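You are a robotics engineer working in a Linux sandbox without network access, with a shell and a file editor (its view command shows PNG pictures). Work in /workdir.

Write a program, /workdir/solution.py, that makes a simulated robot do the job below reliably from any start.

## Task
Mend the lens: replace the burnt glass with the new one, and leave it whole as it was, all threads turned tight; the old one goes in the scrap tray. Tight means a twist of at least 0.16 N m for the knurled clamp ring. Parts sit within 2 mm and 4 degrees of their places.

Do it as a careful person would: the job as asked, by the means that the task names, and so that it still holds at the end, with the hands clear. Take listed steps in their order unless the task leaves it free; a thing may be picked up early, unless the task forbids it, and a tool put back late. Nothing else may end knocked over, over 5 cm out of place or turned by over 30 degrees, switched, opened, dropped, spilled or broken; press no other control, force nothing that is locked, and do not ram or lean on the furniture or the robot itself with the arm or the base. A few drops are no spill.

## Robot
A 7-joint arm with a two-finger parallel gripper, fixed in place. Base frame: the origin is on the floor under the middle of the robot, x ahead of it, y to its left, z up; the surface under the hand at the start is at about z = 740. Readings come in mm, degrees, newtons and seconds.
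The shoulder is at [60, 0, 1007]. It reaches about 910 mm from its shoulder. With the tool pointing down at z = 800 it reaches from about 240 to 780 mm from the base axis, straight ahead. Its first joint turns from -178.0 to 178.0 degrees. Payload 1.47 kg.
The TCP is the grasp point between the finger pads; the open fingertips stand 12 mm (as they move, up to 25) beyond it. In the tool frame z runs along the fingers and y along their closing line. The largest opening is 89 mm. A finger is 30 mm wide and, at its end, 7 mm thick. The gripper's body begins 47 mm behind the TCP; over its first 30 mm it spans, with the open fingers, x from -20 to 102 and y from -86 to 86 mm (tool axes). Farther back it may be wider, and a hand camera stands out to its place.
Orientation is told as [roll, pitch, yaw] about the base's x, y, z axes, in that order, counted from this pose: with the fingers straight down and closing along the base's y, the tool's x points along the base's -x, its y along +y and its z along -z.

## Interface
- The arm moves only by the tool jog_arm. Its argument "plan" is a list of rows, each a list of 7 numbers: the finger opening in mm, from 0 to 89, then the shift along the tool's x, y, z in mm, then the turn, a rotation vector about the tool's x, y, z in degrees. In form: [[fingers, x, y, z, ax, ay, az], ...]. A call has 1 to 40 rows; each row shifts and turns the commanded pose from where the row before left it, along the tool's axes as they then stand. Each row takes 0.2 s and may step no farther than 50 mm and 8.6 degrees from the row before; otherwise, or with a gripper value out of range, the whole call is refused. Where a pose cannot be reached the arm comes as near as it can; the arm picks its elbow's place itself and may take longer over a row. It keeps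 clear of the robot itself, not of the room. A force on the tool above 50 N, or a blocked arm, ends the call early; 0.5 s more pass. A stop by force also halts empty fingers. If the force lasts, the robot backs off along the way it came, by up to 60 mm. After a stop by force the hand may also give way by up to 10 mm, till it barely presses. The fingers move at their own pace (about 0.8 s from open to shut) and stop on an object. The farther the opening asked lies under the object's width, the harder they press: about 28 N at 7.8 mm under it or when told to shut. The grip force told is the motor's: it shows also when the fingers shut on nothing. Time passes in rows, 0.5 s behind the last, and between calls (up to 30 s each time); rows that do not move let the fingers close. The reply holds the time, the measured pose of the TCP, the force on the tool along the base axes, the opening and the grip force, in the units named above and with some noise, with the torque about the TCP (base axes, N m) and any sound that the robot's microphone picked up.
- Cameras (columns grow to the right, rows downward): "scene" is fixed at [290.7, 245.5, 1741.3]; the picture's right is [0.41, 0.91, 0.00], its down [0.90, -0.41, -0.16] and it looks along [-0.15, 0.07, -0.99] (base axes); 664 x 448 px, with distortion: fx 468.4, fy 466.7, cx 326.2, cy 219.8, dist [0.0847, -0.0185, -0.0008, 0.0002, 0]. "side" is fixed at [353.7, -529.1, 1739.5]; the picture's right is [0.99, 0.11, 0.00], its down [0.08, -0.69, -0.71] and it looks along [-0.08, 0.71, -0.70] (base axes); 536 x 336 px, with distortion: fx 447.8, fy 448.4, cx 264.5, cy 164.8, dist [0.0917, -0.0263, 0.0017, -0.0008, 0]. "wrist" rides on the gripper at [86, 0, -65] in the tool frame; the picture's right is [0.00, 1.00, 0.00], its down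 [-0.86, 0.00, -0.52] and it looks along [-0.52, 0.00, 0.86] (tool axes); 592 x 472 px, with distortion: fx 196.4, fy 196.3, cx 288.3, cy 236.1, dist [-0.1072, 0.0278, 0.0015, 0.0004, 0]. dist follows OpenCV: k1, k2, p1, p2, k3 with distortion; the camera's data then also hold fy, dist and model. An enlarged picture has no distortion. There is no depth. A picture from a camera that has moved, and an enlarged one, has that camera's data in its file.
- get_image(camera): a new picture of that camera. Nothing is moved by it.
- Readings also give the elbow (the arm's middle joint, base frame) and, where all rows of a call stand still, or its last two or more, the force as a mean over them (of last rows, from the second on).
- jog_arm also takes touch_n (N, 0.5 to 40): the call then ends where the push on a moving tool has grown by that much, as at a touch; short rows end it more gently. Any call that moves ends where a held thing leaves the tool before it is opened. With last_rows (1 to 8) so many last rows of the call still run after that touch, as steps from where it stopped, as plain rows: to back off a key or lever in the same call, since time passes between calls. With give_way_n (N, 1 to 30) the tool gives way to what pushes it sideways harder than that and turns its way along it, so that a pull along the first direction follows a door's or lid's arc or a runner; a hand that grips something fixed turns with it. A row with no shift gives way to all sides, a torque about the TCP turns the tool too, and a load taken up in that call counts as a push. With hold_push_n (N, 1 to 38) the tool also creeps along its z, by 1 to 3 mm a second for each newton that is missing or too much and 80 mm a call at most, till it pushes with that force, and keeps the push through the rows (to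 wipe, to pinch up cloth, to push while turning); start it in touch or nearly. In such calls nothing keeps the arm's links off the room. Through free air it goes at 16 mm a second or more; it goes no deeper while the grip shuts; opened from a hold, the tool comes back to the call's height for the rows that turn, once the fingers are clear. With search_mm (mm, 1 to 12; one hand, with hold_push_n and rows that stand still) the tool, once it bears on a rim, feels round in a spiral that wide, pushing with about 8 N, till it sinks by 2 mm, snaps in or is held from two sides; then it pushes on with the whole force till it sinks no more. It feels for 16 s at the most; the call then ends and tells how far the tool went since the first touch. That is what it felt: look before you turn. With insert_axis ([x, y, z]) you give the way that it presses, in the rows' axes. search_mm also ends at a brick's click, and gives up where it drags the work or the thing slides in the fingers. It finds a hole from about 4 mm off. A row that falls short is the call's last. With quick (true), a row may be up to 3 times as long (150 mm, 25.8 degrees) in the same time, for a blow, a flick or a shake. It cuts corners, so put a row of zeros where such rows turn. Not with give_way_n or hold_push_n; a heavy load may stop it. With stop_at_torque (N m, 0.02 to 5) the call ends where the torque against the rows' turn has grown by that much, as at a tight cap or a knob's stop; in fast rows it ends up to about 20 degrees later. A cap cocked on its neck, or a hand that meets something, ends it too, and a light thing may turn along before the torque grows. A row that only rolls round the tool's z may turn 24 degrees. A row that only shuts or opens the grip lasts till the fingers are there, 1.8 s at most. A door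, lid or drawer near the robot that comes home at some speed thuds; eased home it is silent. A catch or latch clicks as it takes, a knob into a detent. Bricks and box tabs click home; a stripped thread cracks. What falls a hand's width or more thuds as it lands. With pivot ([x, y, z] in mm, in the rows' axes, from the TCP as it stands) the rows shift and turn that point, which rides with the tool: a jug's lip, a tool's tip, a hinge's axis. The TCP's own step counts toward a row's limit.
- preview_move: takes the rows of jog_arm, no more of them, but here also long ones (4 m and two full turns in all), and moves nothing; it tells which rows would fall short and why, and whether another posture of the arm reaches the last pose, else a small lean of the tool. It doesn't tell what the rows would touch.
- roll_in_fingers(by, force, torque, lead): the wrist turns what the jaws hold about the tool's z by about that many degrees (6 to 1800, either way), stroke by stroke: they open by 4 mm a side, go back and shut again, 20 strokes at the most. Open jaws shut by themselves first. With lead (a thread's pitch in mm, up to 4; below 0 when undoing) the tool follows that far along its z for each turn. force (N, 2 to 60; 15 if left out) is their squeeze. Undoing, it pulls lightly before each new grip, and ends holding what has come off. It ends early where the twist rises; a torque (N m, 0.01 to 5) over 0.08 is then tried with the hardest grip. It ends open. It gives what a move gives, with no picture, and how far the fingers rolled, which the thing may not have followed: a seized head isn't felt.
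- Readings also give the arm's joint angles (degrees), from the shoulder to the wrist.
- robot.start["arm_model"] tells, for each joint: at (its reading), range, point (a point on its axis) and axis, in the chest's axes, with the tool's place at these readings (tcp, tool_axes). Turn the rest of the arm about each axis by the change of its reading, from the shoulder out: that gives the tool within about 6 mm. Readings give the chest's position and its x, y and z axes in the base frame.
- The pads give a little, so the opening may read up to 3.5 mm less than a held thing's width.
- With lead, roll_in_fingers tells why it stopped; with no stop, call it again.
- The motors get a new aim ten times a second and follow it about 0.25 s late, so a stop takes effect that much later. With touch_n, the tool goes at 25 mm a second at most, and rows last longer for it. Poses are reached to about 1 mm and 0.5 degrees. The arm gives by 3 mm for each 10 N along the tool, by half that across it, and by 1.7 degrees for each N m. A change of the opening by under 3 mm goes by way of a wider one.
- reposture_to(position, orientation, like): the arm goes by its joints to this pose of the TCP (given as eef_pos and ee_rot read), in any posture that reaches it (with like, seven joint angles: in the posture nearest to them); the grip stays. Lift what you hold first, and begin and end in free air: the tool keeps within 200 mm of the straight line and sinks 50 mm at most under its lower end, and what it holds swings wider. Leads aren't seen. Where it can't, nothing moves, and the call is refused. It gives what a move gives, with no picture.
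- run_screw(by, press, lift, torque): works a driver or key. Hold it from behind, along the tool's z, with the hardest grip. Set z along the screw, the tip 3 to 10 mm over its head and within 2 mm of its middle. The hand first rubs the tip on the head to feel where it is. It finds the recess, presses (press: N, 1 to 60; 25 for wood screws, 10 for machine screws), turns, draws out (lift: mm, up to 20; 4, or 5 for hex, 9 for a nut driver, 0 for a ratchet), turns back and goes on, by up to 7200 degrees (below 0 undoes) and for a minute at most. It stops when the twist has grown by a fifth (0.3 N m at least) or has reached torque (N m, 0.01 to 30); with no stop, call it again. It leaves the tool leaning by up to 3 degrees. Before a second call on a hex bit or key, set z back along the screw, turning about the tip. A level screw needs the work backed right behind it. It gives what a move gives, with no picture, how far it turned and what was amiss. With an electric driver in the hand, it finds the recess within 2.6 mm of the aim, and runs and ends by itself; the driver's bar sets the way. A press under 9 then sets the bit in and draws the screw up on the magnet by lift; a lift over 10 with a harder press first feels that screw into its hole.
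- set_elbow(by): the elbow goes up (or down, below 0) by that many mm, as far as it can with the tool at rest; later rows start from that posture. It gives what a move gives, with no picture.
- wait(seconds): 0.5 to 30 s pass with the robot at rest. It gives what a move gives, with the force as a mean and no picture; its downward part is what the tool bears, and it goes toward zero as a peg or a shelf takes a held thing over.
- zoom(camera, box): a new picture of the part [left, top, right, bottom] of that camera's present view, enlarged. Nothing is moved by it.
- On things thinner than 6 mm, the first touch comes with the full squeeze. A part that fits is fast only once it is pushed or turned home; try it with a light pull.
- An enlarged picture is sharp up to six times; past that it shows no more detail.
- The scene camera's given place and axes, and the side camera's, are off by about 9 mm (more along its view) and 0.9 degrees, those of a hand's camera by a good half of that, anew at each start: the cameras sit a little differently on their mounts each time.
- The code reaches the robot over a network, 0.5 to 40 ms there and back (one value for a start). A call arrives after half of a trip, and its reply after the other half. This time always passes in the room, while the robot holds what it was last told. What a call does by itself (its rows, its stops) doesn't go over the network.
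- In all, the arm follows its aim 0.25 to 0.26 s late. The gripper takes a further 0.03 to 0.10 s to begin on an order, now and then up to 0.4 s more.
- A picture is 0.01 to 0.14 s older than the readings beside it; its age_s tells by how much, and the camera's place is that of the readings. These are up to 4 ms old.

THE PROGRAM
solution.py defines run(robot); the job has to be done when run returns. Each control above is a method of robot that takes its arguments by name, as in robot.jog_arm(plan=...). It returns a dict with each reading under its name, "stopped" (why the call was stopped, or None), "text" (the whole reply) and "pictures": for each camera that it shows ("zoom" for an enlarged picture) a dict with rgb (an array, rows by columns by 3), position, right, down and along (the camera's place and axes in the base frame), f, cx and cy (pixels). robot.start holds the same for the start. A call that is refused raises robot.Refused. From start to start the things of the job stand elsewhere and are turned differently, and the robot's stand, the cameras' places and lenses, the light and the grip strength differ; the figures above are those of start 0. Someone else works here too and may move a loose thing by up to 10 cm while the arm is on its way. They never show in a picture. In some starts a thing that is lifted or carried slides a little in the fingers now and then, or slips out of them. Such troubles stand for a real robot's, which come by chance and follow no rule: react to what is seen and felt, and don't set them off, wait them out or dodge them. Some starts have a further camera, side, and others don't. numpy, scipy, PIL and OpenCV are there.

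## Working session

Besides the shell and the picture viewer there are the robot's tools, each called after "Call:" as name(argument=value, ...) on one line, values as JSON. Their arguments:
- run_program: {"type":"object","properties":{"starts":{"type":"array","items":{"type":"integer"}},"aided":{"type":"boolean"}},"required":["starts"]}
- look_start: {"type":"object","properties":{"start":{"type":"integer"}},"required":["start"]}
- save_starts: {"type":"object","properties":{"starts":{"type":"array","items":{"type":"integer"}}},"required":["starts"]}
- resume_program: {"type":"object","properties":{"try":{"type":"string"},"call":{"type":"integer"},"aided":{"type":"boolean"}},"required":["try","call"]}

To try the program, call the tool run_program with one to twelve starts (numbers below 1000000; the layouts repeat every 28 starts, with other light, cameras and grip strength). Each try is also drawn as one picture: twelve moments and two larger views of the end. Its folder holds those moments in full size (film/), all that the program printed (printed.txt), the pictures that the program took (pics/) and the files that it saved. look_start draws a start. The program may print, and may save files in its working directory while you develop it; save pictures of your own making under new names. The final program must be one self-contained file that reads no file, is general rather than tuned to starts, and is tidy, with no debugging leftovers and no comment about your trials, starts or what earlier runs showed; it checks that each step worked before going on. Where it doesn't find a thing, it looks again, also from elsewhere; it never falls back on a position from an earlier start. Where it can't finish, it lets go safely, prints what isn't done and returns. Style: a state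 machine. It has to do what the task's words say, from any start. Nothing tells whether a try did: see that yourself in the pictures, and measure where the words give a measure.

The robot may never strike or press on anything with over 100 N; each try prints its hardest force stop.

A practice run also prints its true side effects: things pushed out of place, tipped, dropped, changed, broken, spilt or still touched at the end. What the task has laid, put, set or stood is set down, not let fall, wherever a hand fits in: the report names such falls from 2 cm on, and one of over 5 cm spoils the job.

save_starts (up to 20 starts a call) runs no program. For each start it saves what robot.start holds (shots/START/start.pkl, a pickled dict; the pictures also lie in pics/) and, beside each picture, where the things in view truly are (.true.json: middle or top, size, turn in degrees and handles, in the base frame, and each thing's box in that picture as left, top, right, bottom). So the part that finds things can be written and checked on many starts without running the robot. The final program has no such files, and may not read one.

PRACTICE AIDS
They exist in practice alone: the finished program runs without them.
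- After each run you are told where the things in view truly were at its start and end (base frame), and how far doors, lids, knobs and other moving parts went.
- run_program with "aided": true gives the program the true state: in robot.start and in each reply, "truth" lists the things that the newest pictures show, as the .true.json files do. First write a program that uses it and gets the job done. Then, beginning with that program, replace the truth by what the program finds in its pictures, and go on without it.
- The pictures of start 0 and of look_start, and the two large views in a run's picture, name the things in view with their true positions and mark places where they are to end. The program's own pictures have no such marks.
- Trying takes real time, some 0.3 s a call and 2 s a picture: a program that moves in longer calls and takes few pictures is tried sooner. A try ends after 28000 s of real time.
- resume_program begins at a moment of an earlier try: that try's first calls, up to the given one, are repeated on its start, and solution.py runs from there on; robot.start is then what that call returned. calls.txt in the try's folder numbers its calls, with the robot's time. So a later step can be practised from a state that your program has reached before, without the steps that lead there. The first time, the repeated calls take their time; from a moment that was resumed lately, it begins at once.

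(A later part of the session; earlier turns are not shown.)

```bash
cd /workdir/mine; cat p3.py
```

```text
# ---------------------------------------------------------------------------- the arm

POINTING_DOWN = np.diag([-1.0, 1.0, -1.0])
CAMERA_PLACE = np.array([86.3, 0.0, -65.4])
CAMERA_AXES = np.array([[0, 1, 0], [-0.856, 0, -0.517], [-0.517, 0, 0.856]]).T
WIDEST = 89.0
YAW_RANGE = (-330.0, -25.0)   # the hand's yaw that the last joint allows, from the arm's own heading


def tip_length(opening):
    """How far the fingertips stand beyond the TCP."""
    return np.interp(opening, [0, 30, 46, 60, 70, 89], [24.5, 25.3, 23.8, 21.4, 18.9, 12.5])


@lru_cache(maxsize=None)
def hand_blocks(opening):
    """The hand as blocks of points in the tool frame: fingers, links, body, wrist and camera."""
    gap, tip = opening / 2, tip_length(opening)
    fingers = [((-15, gap, tip - 14), (15, gap + 7.5, tip), 4),
               ((-15, gap, tip - 38), (15, gap + 14, tip - 14), 7),
               ((-19, gap - 3, -47), (19, gap + 28, tip - 38), 10),
               ((-20, gap - 10, -100), (20, gap / 2 + 64, -47), 14)]
    mirrored = [((low[0], -high[1], low[2]), (high[0], -low[1], high[2]), step) for low, high, step in fingers]
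    body = [((-40, -62, -190), (40, 62, -68), 25), ((-75, -75, -320), (75, 75, -190), 45),
            ((60, -20, -110), (104, 20, -47), 15)]
    return [np.stack(np.meshgrid(*(np.linspace(a, b, int((b - a) / step) + 2) for a, b in zip(low, high))),
                     -1).reshape(-1, 3) for low, high, step in fingers + mirrored + body]


def part_points(part, pose):
    """Points all over a part's outside."""
    return np.concatenate([pose.centre + z * pose.axis + r * spokes(pose.axis, 24)
                           for inner, outer, low, high in part.walls for r in (inner, outer) for z in (low, high)])


def hand_axes(yaw, lean=np.eye(3)):
    return turn(yaw * UP) @ lean @ POINTING_DOWN


def grip_pose(part, pose, yaw, angle, bite):
    """The tool pose that holds a part across its width, with the hand at that angle from the part's top.

    The pads meet the part's axis where they stay clear of the bench, both now and when it is set down.
    """
    closing = heading(yaw + 90)
    closing = unit(closing - (closing @ pose.axis) * pose.axis + 1e-9)
    axes = np.stack([np.cross(pose.axis, closing), closing, -pose.axis], 1) @ turn([0, angle, 0])
    depth, aside, back = (np.interp(abs(angle), (0, 30, 90, 120, 150, 180), values) for values in (
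        (bite, bite - 1, part.waist, 4.2, 7, 3.5), (0, -6, 0, 15, 6, 0), (0, 0, 10, 3.5, 0, 0)))
    on_pad = np.array([np.sign(angle) * aside, 0, tip_length(2 * part.radius) - back])
    return pose.centre - depth * pose.axis - axes @ on_pad, axes


class Halt(Exception):
    """The job cannot go on."""


class Blocked(Exception):
    """The arm was stopped on its way."""


class Dropped(Exception):
    """The part in hand has left the fingers."""


class Arm:
    """Moves the hand in the base frame and takes its pictures."""

    def __init__(self, robot):
        self.robot = robot
        model = robot.start["arm_model"]
        joints, tcp = np.array(model["point"]), np.array(model["tcp"])
        self.shoulder = np.array(robot.start["chest position"]) + joints[1]
        self.span = np.linalg.norm(joints[3] - joints[1]) + np.linalg.norm(joints[5] - joints[3])
        self.wrist_back = abs((joints[5] - tcp) @ model["axis"][6])
        self.wrist_aside = np.sqrt(np.sum((joints[5] - tcp) ** 2) - self.wrist_back ** 2)
        self.camera = robot.start["pictures"]["wrist"]
        self.mount = np.zeros(6)
        self.opening = WIDEST
        self.held = None     # the part in the fingers
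        self.hold = None     # its pose in the tool frame
        self.read(robot.start)

    def read(self, reply):
        self.reply = reply
        self.place = np.array(reply["eef_pos"], float)
        self.axes = Rotation.from_euler("xyz", reply["ee_rot"], degrees=True).as_matrix() @ POINTING_DOWN
        self.force = np.array(reply.get("mean force", reply["contact_force"]), float)
        return reply

    def bearing(self, place):
        return np.degrees(np.arctan2(place[1] - self.shoulder[1], place[0] - self.shoulder[0]))

    def split(self, place, axes, near=-180.0):
        """A tool orientation as a yaw, on the turn nearest `near` from the arm's heading, and a lean."""
        level = swing(-axes[:, 2], UP) @ axes
        yaw = np.degrees(np.arctan2(-level[1, 0], -level[0, 0]))
        yaw += 360 * np.round((self.bearing(place) + near - yaw) / 360)
        return yaw, turn(-yaw * UP) @ axes @ POINTING_DOWN

    @property
    def yaw(self):
        joints = self.reply["joint angles"]
        return self.split(self.place, self.axes, -180 - joints[6] - joints[4] * np.cos(np.radians(joints[5])))[0]

    def yaws(self, place, step=15.0):
        """The yaws that the hand can take at a place, the nearest to its present one first."""
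        low, high = self.bearing(place) + np.array(YAW_RANGE)
        yaws = self.yaw + step * np.arange(-int(360 / step), int(360 / step) + 1)
        return sorted(yaws[(yaws >= low) & (yaws <= high)], key=lambda yaw: abs(yaw - self.yaw))

    def can_lean(self, place, axes, most):
        """Whether the hand leans by no more than that, and where it leans far, not towards the robot."""
        lean = angle_between(-axes[:, 2], UP)
        yaw = self.split(place, axes)[0] - self.bearing(place)
        outward = angle_between(unit(axes[:2, 2] + 1e-9), heading(self.bearing(place))[:2])
        return YAW_RANGE[0] - 5 < yaw < YAW_RANGE[1] + 5 and lean < most and (lean < 42 or outward < 110)

    def reaches(self, place, axes):
        """Whether the joints allow a leaning hand to come down to a pose from above."""
        if angle_between(-axes[:, 2], UP) < 20:
            return True
        way = self.line(place + 60 * UP, axes, stride=150, sweep=30) + [(place, axes)]
        return "every row is in reach" in self.robot.preview_move(plan=self.plan(self.rows(way)))["text"]

    def spare_reach(self, place, axes):
        """By how much the arm is longer than a tool pose needs."""
        along = axes[:, 2]
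        inward = self.shoulder - (place - self.wrist_back * along)
        aside = unit(inward - (inward @ along) * along)
        return self.span - 4 - np.linalg.norm(inward - self.wrist_aside * aside)

    def line(self, place, axes, stride=30.0, sweep=8.0):
        """The tool poses on the way to one, never turning through the wrist's stop.

        The hand turns and travels upright, since the wrist may flip over if it does so while it leans.
        """
        corners = [(self.place, self.yaw, self.split(self.place, self.axes)[1]), (place, *self.split(place, axes))]
        if abs(corners[1][1] - self.yaw) > 15 or np.linalg.norm((place - self.place)[:2]) > 90:
            corners[1:1] = [(point, yaw, np.eye(3)) for point, yaw, lean in corners if lean[2, 2] < 0.98]
        poses = []
        for (place0, yaw0, lean0), (place1, yaw1, lean1) in zip(corners, corners[1:]):
            tilt = rotvec_of(lean0.T @ lean1)
            count = int(max(np.linalg.norm(place1 - place0) / stride,
                            (abs(yaw1 - yaw0) + np.linalg.norm(tilt)) / sweep)) + 1
            poses += [(place0 + s * (place1 - place0), hand_axes(yaw0 + s * (yaw1 - yaw0), lean0 @ turn(s * tilt)))
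                      for s in np.arange(1, count + 1) / count]
        return poses

    def rows(self, poses):
        """The shifts and turns that take the tool through those poses."""
        return [np.append(axes.T @ (next_place - place), rotvec_of(axes.T @ next_axes))
                for (place, axes), (next_place, next_axes) in zip([(self.place, self.axes)] + poses, poses)]

    def plan(self, rows):
        return [[float(self.opening), *map(float, row)] for row in rows]

    def jog(self, rows, **options):
        """Runs rows of shift and turn at the present opening. Gives the reason if they were stopped."""
        for first in range(0, len(rows), 40):
            stopped = self.read(self.robot.jog_arm(plan=self.plan(rows[first:first + 40]), **options))["stopped"]
            if self.held is not None and not self.grips(self.held):
                self.held = None
                raise Dropped()
            if stopped:
                return stopped
        return None

    def follow(self, poses, rest=0, **options):
        return self.jog(self.rows(poses) + [np.zeros(6)] * rest, **options)

    def is_at(self, place, axes):
        return np.linalg.norm(self.place - place) < 8 and angle_between(self.axes[:, 2], axes[:, 2]) < 5

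    def untangle(self):
        """Lifts the hand and takes the arm back, by its joints, to the posture that it began in."""
        start = self.robot.start
        self.move(np.append(self.place[:2], start["eef_pos"][2]))
        self.read(self.robot.reposture_to(position=start["eef_pos"], orientation=start["ee_rot"],
                                          like=start["joint angles"]))

    def move(self, place, axes=None, stride=30.0, **options):
        return self.follow(self.line(place, self.axes if axes is None else axes, stride), **options)

    def settle(self, place, axes, within=0.5, tries=6):
        """Moves to a pose and corrects until what lies between the fingertips is that near to its aim."""
        for attempt in range(tries):
            miss = self.place - place + 18 * (self.axes[:, 2] - axes[:, 2])
            if (np.linalg.norm(miss[:2]) < within and abs(miss[2]) < 0.3 + within
                    and angle_between(self.axes[:, 0], axes[:, 0]) < 1):
                break
            self.move(place, axes, stride=10)
            within += 0.02 * attempt

    def feel(self, shift, force=3.0, stride=1.0):
        """Moves by a shift until the hand meets something. Tells whether it did."""
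        count = int(np.linalg.norm(shift) / stride) + 1
        return self.jog([np.append(self.axes.T @ shift / count, np.zeros(3))] * count, touch_n=force) is not None

    def set_opening(self, opening):
        self.held = None
        if opening != self.opening:
            self.opening = opening
            self.jog([np.zeros(6)] * 2)

    def grips(self, part):
        return -4 < self.reply["grip_width"] - 2 * part.radius < 3 and self.reply["grip_force"] > 5

    def close_on(self, part, pose):
        """Shuts the fingers on a part at that pose. Tells whether they hold it."""
        self.opening = 0.0
        self.jog([np.zeros(6)] * 4)
        if self.grips(part):
            self.held = part
            self.note_hold(pose)
        return self.held is not None

    def note_hold(self, pose):
        self.hold = Pose(self.axes.T @ (pose.centre - self.place), self.axes.T @ pose.axis)

    def held_pose(self):
        return Pose(self.place + self.axes @ self.hold.centre, self.axes @ self.hold.axis)

    def pose_to_hold_at(self, centre, yaw, axis=UP):
        """The tool pose that has the part in hand at that centre and axis."""
        axes = swing(hand_axes(yaw) @ self.hold.axis, axis) @ hand_axes(yaw)
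        return centre - axes @ self.hold.centre, axes

    def load_points(self, place, axes):
        return part_points(self.held, Pose(place + axes @ self.hold.centre, axes @ self.hold.axis))

    def anchored(self, data):
        """A hand camera picture, placed by the TCP reading so that both tell of the same frame."""
        axes = np.array([data["right"], data["down"], data["along"]]).T
        return Picture({**data, "position": self.place + axes @ CAMERA_AXES.T @ CAMERA_PLACE}, self.mount)

    def wide(self):
        """A whole picture from the hand, and the mask of what the hand and its load cover in it."""
        picture = self.anchored(self.robot.get_image(camera="wrist")["pictures"]["wrist"])
        blocks = [self.place + block @ self.axes.T for block in hand_blocks(round(self.reply["grip_width"]))[:-1]]
        if self.held is not None:
            blocks.append(self.load_points(self.place, self.axes))
        mask = np.zeros(picture.rgb.shape[:2], np.uint8)
        for block in blocks:
            ahead = block[(block - picture.place) @ picture.axes[:, 2] > 10]
            if len(ahead) > 2:
                cv2.fillConvexPoly(mask, cv2.convexHull(picture.project(ahead).astype(np.int32)), 255)
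        return picture, cv2.dilate(mask, np.ones((9, 9), np.uint8))

    def zoom(self, point, radius):
        """An enlarged picture of what lies within a radius of a point."""
        right, down, along = (self.axes @ CAMERA_AXES).T
        view = self.anchored({**self.camera, "right": right, "down": down, "along": along})
        half = view.size / view.size[1] * max(radius * view.pixels_per_mm(point), view.size[1] / 12)
        half = np.minimum(half, view.size / 2)
        middle = np.clip(view.project(point), half, view.size - half)
        box = [int(value) for value in (*(middle - half), *(middle + half))]
        return self.anchored(self.robot.zoom(camera="wrist", box=box)["pictures"]["zoom"])


# ---------------------------------------------------------------------------- the bench

PLATE_SIZE, PLATE_TOP = (110.0, 110.0), 8.0
PAD_SIZE, PAD_TOP = (80.0, 80.0), 8.0
TRAY_SIZE, TRAY_TOP, TRAY_FLOOR = (130.0, 100.0), 25.0, 4.0
CARD_LENGTH, CARD_TOP, CARD_DEPTH, CARD_LEAN = 420.0, 265.0, 195.0, 26.0
BARREL = ((46.0, 22.0), (38.0, 56.0), (33.0, 63.0), (27.0, 71.0))   # radius and top of each step
COLLAR_TOP = BARREL[-1][1]
MAP_HALF = 480.0


@dataclass
class Rectangle:
    middle: np.ndarray
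    angle: float
    size: tuple

    def local(self, points):
        return (points - self.middle) @ np.stack([heading(self.angle), heading(self.angle + 90)], 1)

    def outside(self, points):
        """How far points lie outside of it, seen from above; below zero within."""
        return (np.abs(self.local(points)) - np.array(self.size) / 2).max(-1)


class Bench:
    """What is known to stand on the bench."""

    def __init__(self, top):
        self.z = top[2] - CLAMP_RING.seat
        self.lens = np.array([top[0], top[1], self.z])
        self.plate = self.card = self.tray = self.pad = None
        self.parts = {part: self.seat(part) for part in (OLD_GLASS, THRUST_RING, CLAMP_RING)}
        self.grid = self.bare = None
        self.spoilt = []     # places where setting a part down did not work out

    def seat(self, part):
        return Pose(self.lens + part.seat * UP, UP)

    def grounded(self, part, pose, eye):
        """A pose that all but rests squarely on the bench, slid along the line of sight until it does."""
        axis = min((UP, -UP, unit(pose.axis * [1, 1, 0] + 1e-9)), key=lambda axis: angle_between(axis, pose.axis))
        middle = middle_of(part, pose)
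        rise = middle[2] - half_height(part, axis) - self.z
        in_tray = self.tray is not None and self.tray.outside(middle) < 0
        if abs(rise) > 4.5 or angle_between(axis, pose.axis) > 3 or in_tray:
            return pose
        middle = middle - rise * (middle - eye) / (middle - eye)[2]
        return Pose(middle + part.height / 2 * axis, axis)

    def view(self, picture, hidden=None, height=0.0):
        return TopView(picture, self.lens, MAP_HALF, self.z + height, hidden=hidden)

    def update(self, picture, hidden):
        """Adds what a wide picture shows of the bare bench and of the large things on it."""
        view = self.view(picture, hidden)
        self.grid = view.points
        self.bare = view.wood if self.bare is None else np.where(view.seen, view.wood, self.bare)
        self.card = self.card or self.spot_card(view)
        view = self.view(picture, hidden, PLATE_TOP)
        if self.plate is None:
            score, _, angle = view.best_rectangle(view.grey, view.wood, PLATE_SIZE, self.lens, 0)
            self.plate = Rectangle(self.lens, angle, PLATE_SIZE) if score > 1.1 else None
        rubber = view.dark & view.grey
        likeness = view.ring_mean(rubber, 0, 38) * view.ring_mean(view.wood, 58, 66)
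        likeness *= self.before_card(view.points) & (np.linalg.norm(view.points - self.lens, axis=-1) > 70)
        for _, near in view.peaks(likeness, 0.3, count=2, apart=60):
            score, middle, angle = view.best_rectangle(rubber, view.wood, PAD_SIZE, near, 16)
            if score > 1.5:
                self.pad = Rectangle(middle, angle, PAD_SIZE)
                break
        self.update_tray(picture, hidden)

    def update_tray(self, picture, hidden):
        """Tells whether a picture shows the tray: it stands where both its foot's level and its rim's are red."""
        foot, rim = (self.view(picture, hidden, height) for height in (1, TRAY_TOP - 1))
        red = foot.red & rim.red
        other = (foot.seen & ~foot.red) | (rim.seen & ~rim.red)
        unknown = 0.5 * ~(red | other)
        for _, near in rim.peaks(rim.ring_mean(red, 0, 60), 0.3, count=1):
            score, middle, angle = rim.best_rectangle(red + unknown, other + unknown, TRAY_SIZE, near, 30)
            if score > 1.5:
                self.tray = Rectangle(middle, angle, TRAY_SIZE)
                return True
        return False

    def spot_card(self, view):
        """The instruction card's ground plan, from the line where its white foot meets the wood."""
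        paper = (view.grey & (view.bright > 0)).astype(np.float32)
        wood = view.wood.astype(np.float32)
        along, behind = np.meshgrid(np.arange(-380, 381, 4.0), np.arange(40, 190, 2.0))
        origin = (self.lens - view.points[0, 0])[:2]
        best = (0.5, None)
        for angle in np.arange(0, 360, 1.5):
            cos, sin, _ = heading(angle)
            offsets = np.stack([behind * cos - along * sin, behind * sin + along * cos], -1)
            cells = (origin + offsets) / view.step
            foot = sample(paper, cells)[3:] * sample(wood, cells)[:-3]
            score = cv2.blur(foot, (int(CARD_LENGTH / 4), 1), borderType=cv2.BORDER_CONSTANT)
            score = score[:-1] + score[1:]
            row, column = np.unravel_index(score.argmax(), score.shape)
            if score[row, column] > best[0]:
                middle = self.lens + np.append(offsets[row + 2, column], 0) + CARD_DEPTH / 2 * heading(angle)
                best = (score[row, column], Rectangle(middle, angle, (CARD_DEPTH, CARD_LENGTH)))
        return best[1]

    def before_card(self, points):
        """Which points are neither under the card nor in the strip where it shows in pictures."""
        if self.card is None:
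            return np.ones(points.shape[:-1], bool)
        behind, aside = np.moveaxis(self.card.local(points), -1, 0)
        behind = behind + CARD_DEPTH / 2
        return (behind < 0) | (np.abs(aside) > CARD_LENGTH / 2 + 0.5 * behind)

    def clearance(self, points, skip=()):
        """The distance of each point from the nearest thing on the bench but the parts to skip."""
        z = points[:, 2] - self.z
        gaps = [z]
        from_lens = np.linalg.norm((points - self.lens)[:, :2], axis=1)
        gaps += [np.maximum(from_lens - radius, z - top) for radius, top in BARREL]
        if self.plate is not None:
            screws = np.linalg.norm(np.abs(self.plate.local(points)) - 44, axis=1) - 5.5
            gaps += [np.maximum(self.plate.outside(points), z - PLATE_TOP), np.maximum(screws, z - PLATE_TOP - 6)]
        if self.pad is not None:
            gaps.append(np.maximum(self.pad.outside(points), z - PAD_TOP))
        if self.tray is not None:
            outside = self.tray.outside(points)
            gaps += [np.maximum(np.abs(outside + 2) - 5, z - TRAY_TOP), np.maximum(outside, z - TRAY_FLOOR)]
        if self.card is not None:
            behind = self.card.local(points)[:, 0] + CARD_DEPTH / 2
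            slope = np.array([np.sin(np.radians(CARD_LEAN)), -np.cos(np.radians(CARD_LEAN))])
            gaps.append(np.max([z * slope[0] + behind * slope[1], self.card.outside(points), z - CARD_TOP], axis=0) - 4)
        for part, pose in self.parts.items():
            if part not in skip:
                along = (points - pose.centre) @ pose.axis
                aside = np.linalg.norm(points - pose.centre - along[:, None] * pose.axis, axis=1)
                gaps.append(np.maximum(aside - part.radius, np.abs(along + part.height / 2) - part.height / 2))
        return np.min(gaps, axis=0)

    def bare_spots(self, part):
        """Places to set a part down: roomy, far from the bench's edge and near the lens. The best first."""
        bare = cv2.morphologyEx(self.bare.astype(np.uint8), cv2.MORPH_CLOSE, np.ones((3, 3), np.uint8))
        bare = cv2.morphologyEx(bare, cv2.MORPH_OPEN, np.ones((5, 5), np.uint8))
        room = 2.0 * cv2.distanceTransform(bare, cv2.DIST_L2, 5)[::5, ::5]
        points = self.grid[::5, ::5]
        for thing in (self.tray, self.pad, self.card):
            if thing is not None:
                room = np.minimum(room, thing.outside(points))
        for other, pose in self.parts.items():
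            if other is not part:
                room = np.minimum(room, np.linalg.norm((points - pose.centre)[..., :2], axis=-1) - other.radius - 15)
        for point in self.spoilt:
            room = np.minimum(room, np.linalg.norm((points - point)[..., :2], axis=-1))
        score = np.minimum(room, 75) - 0.2 * np.linalg.norm(points - self.lens, axis=-1)
        roomy = (room > part.radius + 12) & self.before_card(points)
        spots = []
        for point in points[roomy][np.argsort(-score[roomy])]:
            if all(np.linalg.norm(point - spot) > 19 for spot in spots):
                spots.append(point)
        return spots

    def spot_part(self, part, picture, hidden=None):
        """Places on the bench where a wide picture shows something like that part."""
        view = self.view(picture, hidden, part.height + 2)
        if part is THRUST_RING:
            score = 2 * view.ring_mean(view.green, 0, 24)
        elif part is CLAMP_RING:
            score = view.ring_mean(view.dark, 0, 30) - view.ring_mean(view.dark, 45, 52)
            if self.pad is not None:
                score[self.pad.outside(view.points) < -15] *= 0.5
        else:
            rim = view.seen * view.greyness * np.clip(view.bright + 0.6, 0, 0.8) / 0.8
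            flat = view.ring_mean(rim, 19, 23.5) - 0.6 * (view.ring_mean(rim, 10, 16) + view.ring_mean(rim, 27, 32))
            on_side = view.ring_mean(view.grey, 0, 22) - 3 * view.ring_mean(~view.wood, 42, 50)
            score = np.maximum(2.5 * flat, on_side)
        steep = unit(picture.place - view.points)[..., 2] > 0.45
        score *= steep & self.before_card(view.points) & (view.ring_mean(view.wood, 30, 90) > 0.1)
        return [np.append(point[:2], self.z) for _, point in view.peaks(score, 0.3, apart=40)]
```

```bash
cd /workdir/mine; cat p4.py
```

```text
# ---------------------------------------------------------------------------- the job

THREAD_PITCH = 1.6
THREAD_LENGTH = 5.0     # how far the clamp ring stands above its seat where its thread begins
TIGHT = 0.24            # the twist to reach: half as much again as is asked
HOVER = 30.0            # how far the fingertips wait above a grip
FINGER_ROOM = 14.0      # how much wider than a part the fingers open
GRIP_ANGLES = (0, 10, -10, 20, -20, 30, -30, -45, 60, -60, 75, -75, 90, -90, 120, -120, 135, 150, -150, 165, -165, 180)
LEAST_ROOM = -3.0       # a grip with less room than this is not even tried
MOST_VISITS = 16

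# Places to look from: (direction from the lens, counted from the arm's heading; distance; height)
VIEWPOINTS = ((180, 100, 285), (90, 40, 190), (270, 40, 190), (135, 190, 200), (225, 190, 200),
              (100, 260, 200), (260, 260, 200), (180, 230, 230))


class Goal(Enum):
    ASIDE = "set aside"
    TRAY = "laid in the scrap tray"
    LENS = "fitted to the lens"


STEPS = ((CLAMP_RING, Goal.ASIDE), (THRUST_RING, Goal.ASIDE), (OLD_GLASS, Goal.TRAY),
         (NEW_GLASS, Goal.LENS), (THRUST_RING, Goal.LENS), (CLAMP_RING, Goal.LENS))
BENEATH = {THRUST_RING: NEW_GLASS, CLAMP_RING: THRUST_RING}


class State(Enum):
    FIND_LENS = auto()
    CALIBRATE = auto()
    SURVEY = auto()
    APPROACH = auto()
    SEARCH = auto()
    GRASP = auto()
    UNSCREW = auto()
    CARRY = auto()
    SET_DOWN = auto()
    INSERT = auto()
    SCREW_ON = auto()
    CHECK = auto()
    INSPECT = auto()
    DONE = auto()


class Job:
    """The state machine. Each state is the method of the same name, and gives the next state."""

    def __init__(self, robot):
        self.robot = robot
        self.arm = Arm(robot)
        self.bench = None
        self.lens_guess = None
        self.steps = list(STEPS)
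        self.target = None        # the pose that the part in hand is to rest at
        self.bad_grips = []       # the tool axes with which a grip has failed in the present step

    @property
    def part(self):
        return self.steps[0][0]

    @property
    def goal(self):
        return self.steps[0][1]

    def run(self):
        state, visits, fewest_steps = State.FIND_LENS, Counter(), len(self.steps)
        try:
            while state is not State.DONE:
                fewest_steps = min(fewest_steps, len(self.steps))
                visits[state, fewest_steps] += 1
                if visits[state, fewest_steps] > MOST_VISITS:
                    raise Halt(f"too many tries in state {state.name}")
                try:
                    state = getattr(self, state.name.lower())()
                except Dropped:
                    print(f"The {self.part.name} slipped out of the fingers.")
                    state = self.lost()
                except Blocked:
                    self.arm.move(self.arm.place + 20 * UP, stride=10, touch_n=10.0)
        except (Halt, Dropped, self.robot.Refused) as reason:
            self.give_up(reason)

    # ------------------------------------------------------------------------ moving and looking

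    def room(self, place, axes, opening, skip=()):
        """How far the hand at a tool pose is from everything, less a margin that grows from the fingertips up.

        From 0 down to -1 it only lacks that margin; below that it touches.
        """
        points = np.concatenate(hand_blocks(round(opening)))
        margins = np.clip(0.15 * (tip_length(opening) - 14 - points[:, 2]), 0.1, 8)
        gaps = self.bench.clearance(place + points @ axes.T, skip)
        rooms = np.where(gaps > 0, np.maximum(gaps - margins, np.minimum(gaps / margins - 1, 0)), gaps - 1)
        return min(rooms.min(), self.arm.spare_reach(place, axes))

    def headroom(self, place, axes):
        """By how much a tool pose must be raised for the hand and its load to travel through it."""
        arm, lift = self.arm, 0.0
        points = place + np.concatenate(hand_blocks(round(arm.reply["grip_width"]))) @ axes.T
        if arm.held is not None:
            points = np.concatenate([points, arm.load_points(place, axes)])
        while True:
            lifted = points + lift * UP
            lack = max(9 - self.bench.clearance(lifted).min(), self.bench.z + 42 - lifted[:, 2].min())
            if lack <= 0:
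                return lift
            lift += max(lack, 3.0)

    def route(self, place, axes):
        """The way to a tool pose or, where that lies low, to above it; lifted to clear everything."""
        line = [(self.arm.place, self.arm.axes)] + self.arm.line(place, axes, stride=15)
        heights = np.array([pose[0][2] + self.headroom(*pose) for pose in line])
        heights = np.minimum(np.maximum.accumulate(heights), np.maximum.accumulate(heights[::-1])[::-1])
        last = heights[-1]
        heights = maximum_filter1d(heights, 3)
        corners = [(np.append(pose[0][:2], z), pose[1]) for pose, z in zip(line + line[-1:], [*heights, last])]
        poses = []
        for start, end in zip(line[:1] + corners, corners):
            count = int(np.linalg.norm(end[0] - start[0]) / 20) + 1
            poses += [(start[0] + (end[0] - start[0]) * k / count, end[1]) for k in range(1, count + 1)]
        return poses

    def travel(self, place, axes):
        """Follows the route to a tool pose. If the arm falls short, it tries once more from its first posture."""
        for again in (False, True):
            if again:
                self.arm.untangle()
            poses = self.route(place, axes)
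            if self.arm.follow(poses, rest=1):
                raise Blocked()
            if self.arm.is_at(*poses[-1]):
                break

    def look(self, part, reach, *families):
        """The pose of a part that an enlarged picture shows within `reach` of a guess.

        families: sets of guesses, the likeliest first. A later one has to fit clearly better.
        """
        expected, best = middle_of(part, families[0][0]), None
        picture = self.arm.zoom(expected, part.radius + reach + 12)
        unknown = self.bench is None or part not in self.bench.parts
        floor = -np.inf if self.bench is None else self.bench.z - 5.5
        for guesses in families:
            pose = fit_part(picture, part, guesses, reach)
            strayed = np.linalg.norm(middle_of(part, pose) - expected)
            least = best.support + 0.08 if best else LEAST_SUPPORT if strayed < 4 else SURE_SUPPORT
            if (pose.support > least and strayed < 2 * reach + 15 and foot_of(part, pose)[2] > floor
                    and (part is self.arm.held or looks_like(part, picture, pose, unknown))):
                best = pose
            if best and best.support > CLEAR_SUPPORT:
                break
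        return best

    def note(self, part, pose):
        """Enters on the map where a part was seen, if it was. Tells whether it was."""
        arm, bench = self.arm, self.bench
        if pose is None:
            return False
        if part.is_glass and pose.axis @ (UP - 0.3 * heading(arm.bearing(pose.centre))) < 0:
            pose = Pose(pose.centre - part.height * pose.axis, -pose.axis)
        if self.in_lens(part, pose):
            pose = bench.seat(part)
        bench.parts[part] = bench.grounded(part, pose, arm.place + arm.axes @ CAMERA_PLACE)
        return True

    def look_again(self, part):
        """Looks for a part where the map has it, and notes how it lies now. Tells whether it is there."""
        expected = self.bench.parts[part]
        pose = self.look(part, 8, [expected])
        if pose is None or pose.support < CLEAR_SUPPORT:
            other = self.look(part, 25, [expected], *ways_to_lie(part, foot_of(part, expected)))
            if other and (pose is None or other.support > pose.support + 0.08):
                pose = other
        return self.note(part, pose)

    def viewpoints(self):
        """Takes the hand to one place after another from where the bench is in view."""
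        arm, bench = self.arm, self.bench
        for direction, distance, height in VIEWPOINTS:
            direction += arm.bearing(bench.lens)
            place = bench.lens + distance * heading(direction) + height * UP
            yaw = min(arm.yaws(place, 5), key=lambda yaw: (angle_between(heading(yaw + 180), heading(direction)), -yaw))
            if self.room(place, hand_axes(yaw), WIDEST) > 5:
                self.travel(place, hand_axes(yaw))
                yield

    def see_tray(self):
        """Makes sure of where the tray stands now: from here, or else from all round."""
        if not any(self.bench.update_tray(*self.arm.wide()) for _ in chain([None], self.viewpoints())):
            raise Halt("the scrap tray was not found")

    def spot(self, part, picture, hidden):
        """Tries the likely places of a wide picture for a loose part. Tells whether it is found."""
        others = [foot_of(other, pose) for other, pose in self.bench.parts.items() if other is not part]
        return any(self.note(part, self.look(part, 18, *ways_to_lie(part, foot)))
                   for foot in self.bench.spot_part(part, picture, hidden)
                   if all(np.linalg.norm(foot - other) > 20 for other in others))

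    def in_lens(self, part, pose, rise=0.0):
        """Whether a pose is the part's place in the lens, or at most that far above it."""
        miss = pose.centre - self.bench.seat(part).centre
        return np.linalg.norm(miss[:2]) < 1.3 and -1.8 < miss[2] < 1.8 + rise and pose.tilt < 3.5

    def in_tray(self, pose):
        tray = self.bench.tray
        return tray.outside(pose.centre) < -15 and pose.centre[2] < self.bench.z + TRAY_TOP and pose.tilt < 10

    def is_placed(self):
        """Whether the map has the part of the present step where that step is to leave it."""
        pose = self.bench.parts[self.part]
        if self.goal is Goal.ASIDE:
            return pose.tilt < 6 and foot_of(self.part, pose)[2] < self.bench.z + 2.5
        return self.in_lens(self.part, pose) if self.goal is Goal.LENS else self.in_tray(pose)

    def next_step(self):
        print(f"The {self.part.name} is {self.goal.value}.")
        self.bad_grips.clear()
        self.steps.pop(0)
        return State.APPROACH if self.steps else State.INSPECT

    def set_aside_first(self):
        self.steps.insert(0, (self.part, Goal.ASIDE))
        return State.CARRY

    def lost(self):
        """A part is missing. Once it is found, what it may have struck in the lens is looked at again."""
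        part = self.part
        self.bench.parts.pop(part, None)
        if self.goal is Goal.LENS and part in BENEATH:
            self.steps[:0] = [(part, Goal.ASIDE), (BENEATH[part], Goal.LENS)]
        return State.SEARCH

    # ------------------------------------------------------------------------ getting ready

    def find_lens(self):
        """Aims the hand camera at what looks like the lens, and else scans all round."""
        arm = self.arm
        sightings = [sighting for data in self.robot.start["pictures"].values()
                     for sighting in spot_lens(Picture(data), NOMINAL_BENCH)]
        guesses = [point for _, point in sorted(sightings, key=lambda sighting: -sighting[0])
                   if 250 < np.linalg.norm((point - arm.shoulder)[:2]) < 760]
        top = NOMINAL_BENCH + CLAMP_RING.seat
        guesses += [np.append((arm.shoulder + 560 * heading(arm.bearing(arm.place) + angle))[:2], top)
                    for angle in (-40, -75, 0, 40)]
        for guess in guesses:
            bearing = arm.bearing(guess)
            arm.move(guess - 100 * heading(bearing) + 200 * UP, hand_axes(bearing - 30))
            for _, point in spot_lens(arm.wide()[0], NOMINAL_BENCH):
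                pose = self.look(CLAMP_RING, 25, [Pose(point, UP)])
                if pose is not None and pose.tilt < 10:
                    self.lens_guess = point
                    return State.CALIBRATE
        raise Halt("the lens was not found")

    def calibrate(self):
        """Views the clamp ring from all round and feels its top: that gives the lens's place and the camera's."""
        arm, top = self.arm, self.lens_guess
        bearing = arm.bearing(top)
        pictures, poses = [], []
        for yaw, height in ((-30, 100), (-30, 45), (-110, 45), (-190, 45), (-190, 95), (-270, 45)):
            arm.move(top + height * UP, hand_axes(bearing + yaw), stride=20, rest=1)
            picture = arm.zoom(top - 10 * UP, 52)
            pose = fit_part(picture, CLAMP_RING, [Pose(top + dz * UP, UP) for dz in (-12, 0, 12)], 20, level=True)
            if pose.support > LEAST_SUPPORT:
                pictures.append(picture)
                poses.append(pose)
        if len(poses) < 4:
            return State.FIND_LENS
        top = np.mean([pose.centre for pose in poses], axis=0)
        gap = 2 * THRUST_RING.radius
        arm.set_opening(gap)
        arm.settle(top + (tip_length(gap) + 14) * UP, arm.axes, within=1)
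        felt = np.inf
        for rise in (4, 25):   # twice, since a jolt may pass for a touch
            if not arm.feel((top[2] - 14 + tip_length(gap) - arm.place[2]) * UP):
                raise Halt("the top of the lens was not felt")
            if arm.place[2] - tip_length(gap) < felt - 1.5:
                felt = arm.place[2] - tip_length(gap)
            arm.move(arm.place + rise * UP)
        arm.set_opening(WIDEST)
        mount, pose = solve_mount(pictures, poses, felt)
        if pose.support < LEAST_SUPPORT:
            return State.FIND_LENS
        arm.mount = mount
        self.bench = Bench(pose.centre)
        return State.SURVEY

    def survey(self):
        """Maps the bench, and makes sure of the tray and the new glass before the lens is opened."""
        bench = self.bench
        for _ in self.viewpoints():
            picture, hidden = self.arm.wide()
            bench.update(picture, hidden)
            if (NEW_GLASS in bench.parts or self.spot(NEW_GLASS, picture, hidden)) and bench.tray is not None:
                return State.APPROACH
        raise Halt(f"the {'scrap tray' if bench.tray is None else NEW_GLASS.name} was not found")

    # ------------------------------------------------------------------------ picking up

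    def plan_grip(self, part, pose, angles=GRIP_ANGLES):
        """The room that the best grip on a part leaves the hand, with its tool pose and opening.

        The hand comes as nearly from the part's top as it can, so a part that has fallen over is
        set down a quarter turn nearer to upright each time.
        """
        arm, width = self.arm, 2 * part.radius
        seated = self.in_lens(part, pose, THREAD_LENGTH)
        yaws = arm.yaws(pose.centre)
        if part is CLAMP_RING and seated:
            yaws = sorted(yaws)[2:]
        bite = part.bite - (1.7 if seated and part is THRUST_RING else 0)   # keeps the pads off the glass below
        options = sorted(product(enumerate(yaws), angles, (FINGER_ROOM, 6), (0,) if seated else (0, 2.5)),
< truncated lines 315-323 >
...  above = place - (HOVER + part.bite) * axes[:, 2]
            sight = np.linspace(above + axes @ CAMERA_PLACE, middle_of(part, pose), 12)[:-3]
            room = min(self.room(place, axes, width, [part]), self.room(place, axes, width + spare, [part]),
                       self.room(above, axes, width + spare), self.bench.clearance(sight, [part]).min())
            failures = sum(abs(axes[:, 1] @ bad[:, 1]) > 0.93 and axes[:, 2] @ bad[:, 2] > 0.97
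                           for bad in self.bad_grips)
            room = min(room, wanted) - 0.8 * failures
            if room > best[0] and (room < LEAST_ROOM or arm.reaches(place, axes)):
                best = (room, place, axes, width + spare)
            if best[0] >= wanted:
                break
        return best

    def approach(self):
        """Goes to just above the part and looks at it from there."""
        arm, part = self.arm, self.part
        expected = self.bench.parts[part]
        _, place, axes, opening = self.plan_grip(part, expected)
        if place is None:
            raise Halt(f"the {part.name} lies out of the hand's reach")
        arm.set_opening(opening)
        self.travel(place - (HOVER + part.bite) * axes[:, 2], axes)
        if not self.look_again(part):
            return self.lost()
        pose = self.bench.parts[part]
        if np.linalg.norm(pose.centre - expected.centre) > 6 or angle_between(pose.axis, expected.axis) > 6:
            return State.APPROACH
        return self.next_step() if self.is_placed() and self.steps[0] != STEPS[-1] else State.GRASP

    def search(self):
        """Looks for a part on the bench and on the lens: from here first, then from all round."""
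        arm, bench, part = self.arm, self.bench, self.part
        arm.set_opening(WIDEST)
        arm.move(arm.place + max(0, bench.z + 170 - arm.place[2]) * UP, stride=15)
        on_lens = ways_to_lie(part, foot_of(part, bench.seat(part)) + 2 * UP)
        for _ in chain([None], self.viewpoints()):
            picture, hidden = arm.wide()
            bench.update(picture, hidden)
            if self.spot(part, picture, hidden) or self.note(part, self.look(part, 18, *on_lens)):
                return State.APPROACH
        raise Halt(f"the {part.name} was not found")

    def grasp(self):
        """Takes the part and lifts it, if it comes freely."""
        arm, part = self.arm, self.part
        pose = self.bench.parts[part]
        room, place, axes, opening = self.plan_grip(part, pose)
        if room < LEAST_ROOM:
            raise Halt(f"the fingers cannot get at the {part.name}")
        if angle_between(axes[:, 0], arm.axes[:, 0]) > 10:
            self.travel(place - (HOVER + part.bite) * axes[:, 2], axes)
        if not self.take(part, pose, place, axes, opening):
            self.bad_grips.append(axes)
            return State.APPROACH
        if self.comes_away():
            return State.CARRY
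        if part is CLAMP_RING:
            return State.UNSCREW
        raise Halt(f"the {part.name} is stuck")

    def take(self, part, pose, place, axes, opening):
        """Lowers the fingers round a part and shuts them. Backs off if they do not hold it."""
        arm = self.arm
        arm.set_opening(opening)
        if not any(arm.move(place - back * axes[:, 2], axes, stride=4, touch_n=4.0) for back in (part.bite + 5, 0)):
            arm.settle(place, axes)
            if arm.close_on(part, pose):
                return True
            arm.set_opening(opening)
        arm.move(place - HOVER * axes[:, 2], stride=10)
        return False

    def comes_away(self):
        """Pulls lightly at the part in hand. If it stays fast, the hand goes back to rest."""
        arm, start = self.arm, self.arm.place
        if arm.feel(8 * UP, force=7.0):
            arm.move(start)
            return False
        self.bench.parts.pop(arm.held, None)
        return True

    # ------------------------------------------------------------------------ the thread

    def twist(self, angle, step, **options):
        """Turns the clamp ring along its thread; clockwise, to tighten it, for an angle above zero."""
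        arm, pivot = self.arm, self.arm.held_pose().centre
        angles = np.linspace(0, angle, int(np.ceil(abs(angle) / step)) + 1)[1:]
        return arm.follow([(pivot + turn(-a * UP) @ (arm.place - pivot) - THREAD_PITCH * a / 360 * UP,
                            turn(-a * UP) @ arm.axes) for a in angles], **options)

    def swing_left(self, tighten):
        """How far the wrist can still turn."""
        yaw = self.arm.yaw - self.arm.bearing(self.arm.place)
        return yaw - YAW_RANGE[0] if tighten else YAW_RANGE[1] - yaw

    def regrip(self, tighten):
        """Lets go of the clamp ring and takes it again with the wrist turned back."""
        arm, width = self.arm, 2 * CLAMP_RING.radius
        pose = Pose(np.append(self.bench.lens[:2], arm.held_pose().centre[2]), UP)
        self.bench.parts[CLAMP_RING] = pose
        arm.set_opening(width + FINGER_ROOM)
        place = pose.centre + (tip_length(width) - CLAMP_RING.bite) * UP
        axes = hand_axes(arm.bearing(place) + (YAW_RANGE[1] - 25 if tighten else YAW_RANGE[0] + 25))
        arm.settle(place, axes)
        if not arm.close_on(CLAMP_RING, pose):
            raise Dropped()

    def unscrew(self):
        """Turns the clamp ring back, stroke by stroke, until it comes off."""
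        for _ in range(9):
            if self.swing_left(tighten=False) < 120:
                self.regrip(tighten=False)
            self.twist(-10, 2.0)
            if self.twist(25 - self.swing_left(tighten=False), 7.0):
                raise Halt("the clamp ring does not turn")
            if self.comes_away():
                return State.CARRY
        raise Halt("the clamp ring does not come off")

    def twist_felt(self):
        """The steady twist on the ring in hand."""
        return np.mean([self.arm.read(self.robot.wait(seconds=0.5))["moment"][2] for _ in range(5)])

    def screw_on(self):
        """Turns the clamp ring down stroke by stroke, and then in small steps until it is tight."""
        arm = self.arm
        for _ in range(8):
            if self.swing_left(tighten=True) < 100:
                self.regrip(tighten=True)
            arm.move(arm.place - 1.0 * UP)
            if self.twist(min(self.swing_left(tighten=True) - 55, 200), 5.0, stop_at_torque=0.1):
                break
        else:
            return State.CARRY if self.comes_away() else State.SCREW_ON
        for _ in range(16):
            twist = self.twist_felt()
            if twist >= TIGHT:
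                self.let_go(arm.held_pose())
                return State.CHECK
            self.twist(np.clip(80 * (TIGHT - twist), 2, 6), 2.0)
        return State.SCREW_ON

    # ------------------------------------------------------------------------ putting down

    def releases(self):
        """The poses that the part in hand may rest at, each with a yaw of the hand. The best come first."""
        arm, bench, part = self.arm, self.bench, self.part
        if self.goal is Goal.LENS:
            target = Pose(bench.seat(part).centre + THREAD_LENGTH * (part is CLAMP_RING) * UP, UP)
            yaws = arm.yaws(target.centre)
            yield from ((target, yaw) for yaw in (sorted(yaws)[-2::-1] if part is CLAMP_RING else yaws))
        elif self.goal is Goal.TRAY:
            tray, sideways = bench.tray, heading(arm.bearing(bench.tray.middle) + 90)
            shifts = sorted(product((0, -14, 14, -28, 28), (0, -14, 14)), key=np.linalg.norm)
            for lean, (along, aside) in product((0, 8, 16), shifts):
                foot = tray.middle + along * heading(tray.angle) + aside * heading(tray.angle + 90)
                target = resting(part, np.append(foot[:2], bench.z + TRAY_FLOOR), turn(-lean * sideways) @ UP)
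                yaws = sorted(arm.yaws(foot), key=lambda yaw: abs(heading(yaw) @ heading(tray.angle)) > 0.5)
                yield from ((target, yaw) for yaw in yaws)
        else:
            feet = [foot for foot in bench.bare_spots(part) if arm.spare_reach(foot + 70 * UP, POINTING_DOWN) > 0]
            for tilt, foot in product((0, 90, -90, 180), feet[:50]):
                for yaw in arm.yaws(foot):
                    axis = turn(tilt * heading(yaw + 90)) @ UP
                    if -36 < angle_about(hand_axes(yaw) @ arm.hold.axis, axis, heading(yaw + 90)) < 64:
                        yield resting(part, foot, axis), yaw

    def plan_release(self):
        """The best target that leaves the hand room to let go, with the hand's yaw there.

        A part that cannot be set down upright yet goes where the next quarter turn has room.
        """
        arm, part, width = self.arm, self.part, 2 * self.part.radius
        wanted, most_lean = (0.0, 15) if self.goal is Goal.LENS else (1.5, 65)
        for target, yaw in self.releases():
            place, axes = arm.pose_to_hold_at(target.centre, yaw, target.axis)
            if (arm.can_lean(place, axes, most_lean)
                    and all(self.room(place + lift * UP, axes, opening) >= wanted
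                            for lift, opening in ((0, width + FINGER_ROOM), (0, width), (40, width)))
                    and arm.reaches(place, axes)
                    and (target.tilt < 45 or self.plan_grip(part, target, [63 - round(target.tilt)])[0] >= 1)):
                return target, yaw
        return None, None

    def measure_hold(self):
        """Sees how the part sits in the fingers. Tells whether the picture showed it."""
        arm = self.arm
        expected = arm.held_pose()
        guesses = [Pose(expected.centre + depth * arm.axes[:, 2], turn(pitch * arm.axes[:, 1]) @ expected.axis)
                   for depth in (0, 6, -4) for pitch in (0, 10, -10)]
        pose = self.look(arm.held, 10, guesses)
        if pose is None or abs((pose.centre - arm.place) @ arm.axes[:, 1]) > 3:
            return False
        arm.note_hold(pose)
        return True

    def go_to_target(self):
        """Takes the part in hand to above the best place for it. Tells whether there is one."""
        self.target, yaw = self.plan_release()
        if self.target is not None:
            above = self.target.centre + (self.part.sunk + 16) * UP
            self.travel(*self.arm.pose_to_hold_at(above, yaw, self.target.axis))
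        return self.target is not None

    def carry(self):
        """Takes the part to above its target, and checks there how it is held."""
        arm = self.arm
        if self.goal is Goal.ASIDE:
            self.travel(arm.place, arm.axes)
            self.bench.update(*arm.wide())
        if self.goal is Goal.TRAY and self.go_to_target():
            self.see_tray()
        if not self.go_to_target():
            if self.goal is Goal.ASIDE:
                raise Halt(f"there is no room to set the {self.part.name} down")
            return self.set_aside_first()
        if not self.measure_hold() and self.goal is Goal.LENS:
            return self.set_aside_first()
        return State.INSERT if self.goal is Goal.LENS else State.SET_DOWN

    def excess(self):
        """How far the part in hand stands above its target."""
        return self.arm.held_pose().centre[2] - self.target.centre[2]

    def let_go(self, pose):
        """Opens the fingers round a part that rests at that pose, and draws the hand back."""
        arm, part = self.arm, self.arm.held
        arm.set_opening(2 * part.radius + FINGER_ROOM)
        self.bench.parts[part] = pose
        arm.move(arm.place - (HOVER + part.bite) * arm.axes[:, 2], stride=8, rest=1)

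    def set_down(self):
        """Lowers the part until it rests on the bench or in the tray."""
        arm = self.arm
        place, axes = arm.pose_to_hold_at(self.target.centre + 5 * UP, arm.yaw, self.target.axis)
        arm.move(np.append(place[:2], arm.place[2]), axes, stride=10)
        if not arm.move(place, axes, stride=3, touch_n=4.0) and arm.feel(-12 * UP):
            self.let_go(arm.held_pose())
            return State.CHECK
        self.bench.spoilt.append(self.target.centre)
        return State.CARRY

    def insert(self):
        """Lowers the part into the lens. If it lands on a rim, it feels for the opening."""
        arm, part = self.arm, self.part
        entry = part.sunk - THREAD_LENGTH * (part is CLAMP_RING) + 2.5
        arm.settle(*arm.pose_to_hold_at(self.target.centre + entry * UP, arm.yaw))
        touched = arm.feel(-(entry + 5) * UP, force=4.0)
        if touched and 1.5 < self.excess() < 7:
            arm.jog([np.zeros(6)] * 3, hold_push_n=8.0, search_mm=2.5)
        if not touched or self.excess() > 1.5:
            return State.CARRY
        if part is CLAMP_RING:
            return State.SCREW_ON
        centred = np.append(self.target.centre[:2], arm.held_pose().centre[2] + 0.4)
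        arm.settle(*arm.pose_to_hold_at(centred, arm.yaw), within=0.3, tries=10)
        self.let_go(arm.held_pose())
        return State.CHECK

    def check(self):
        """Looks whether the part has ended where it should; if not, it is taken up again."""
        if not self.look_again(self.part):
            return self.lost()
        if self.is_placed():
            return self.next_step()
        self.bench.spoilt.append(self.target.centre)
        return State.APPROACH

    # ------------------------------------------------------------------------ ending

    def inspect(self):
        """Takes the hand clear, and sees that the burnt glass still lies in the tray."""
        arm, bench = self.arm, self.bench
        arm.set_opening(WIDEST)
        scrap = bench.parts[OLD_GLASS]
        bearing = arm.bearing(scrap.centre)
        self.travel(scrap.centre - 70 * heading(bearing) + 150 * UP, hand_axes(bearing - 40))
        self.see_tray()
        if not self.look_again(OLD_GLASS) or not self.in_tray(bench.parts[OLD_GLASS]):
            self.steps.append((OLD_GLASS, Goal.TRAY))
            return self.lost()
        print("The lens is mended.")
        return State.DONE

    def give_up(self, reason):
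        """Sets down what is held, takes the hand clear and tells what is left to do."""
        arm, left = self.arm, [step for step in self.steps if step in STEPS]
        with suppress(Halt, Blocked, Dropped, self.robot.Refused):
            if arm.held is not None and arm.held not in self.bench.parts:
                self.steps.insert(0, (arm.held, Goal.ASIDE))
                self.carry()
        with suppress(Dropped, self.robot.Refused):
            if arm.held is not None:
                arm.feel((self.bench.z - arm.held_pose().centre[2]) * UP, stride=2)
                self.let_go(arm.held_pose())
        with suppress(self.robot.Refused):
            arm.move(arm.place + 60 * UP, stride=10)
        print(f"Stopped: {reason}.")
        for part, goal in left:
            print(f"Not done: the {part.name} is not {goal.value}.")


def run(robot):
    Job(robot).run()
```

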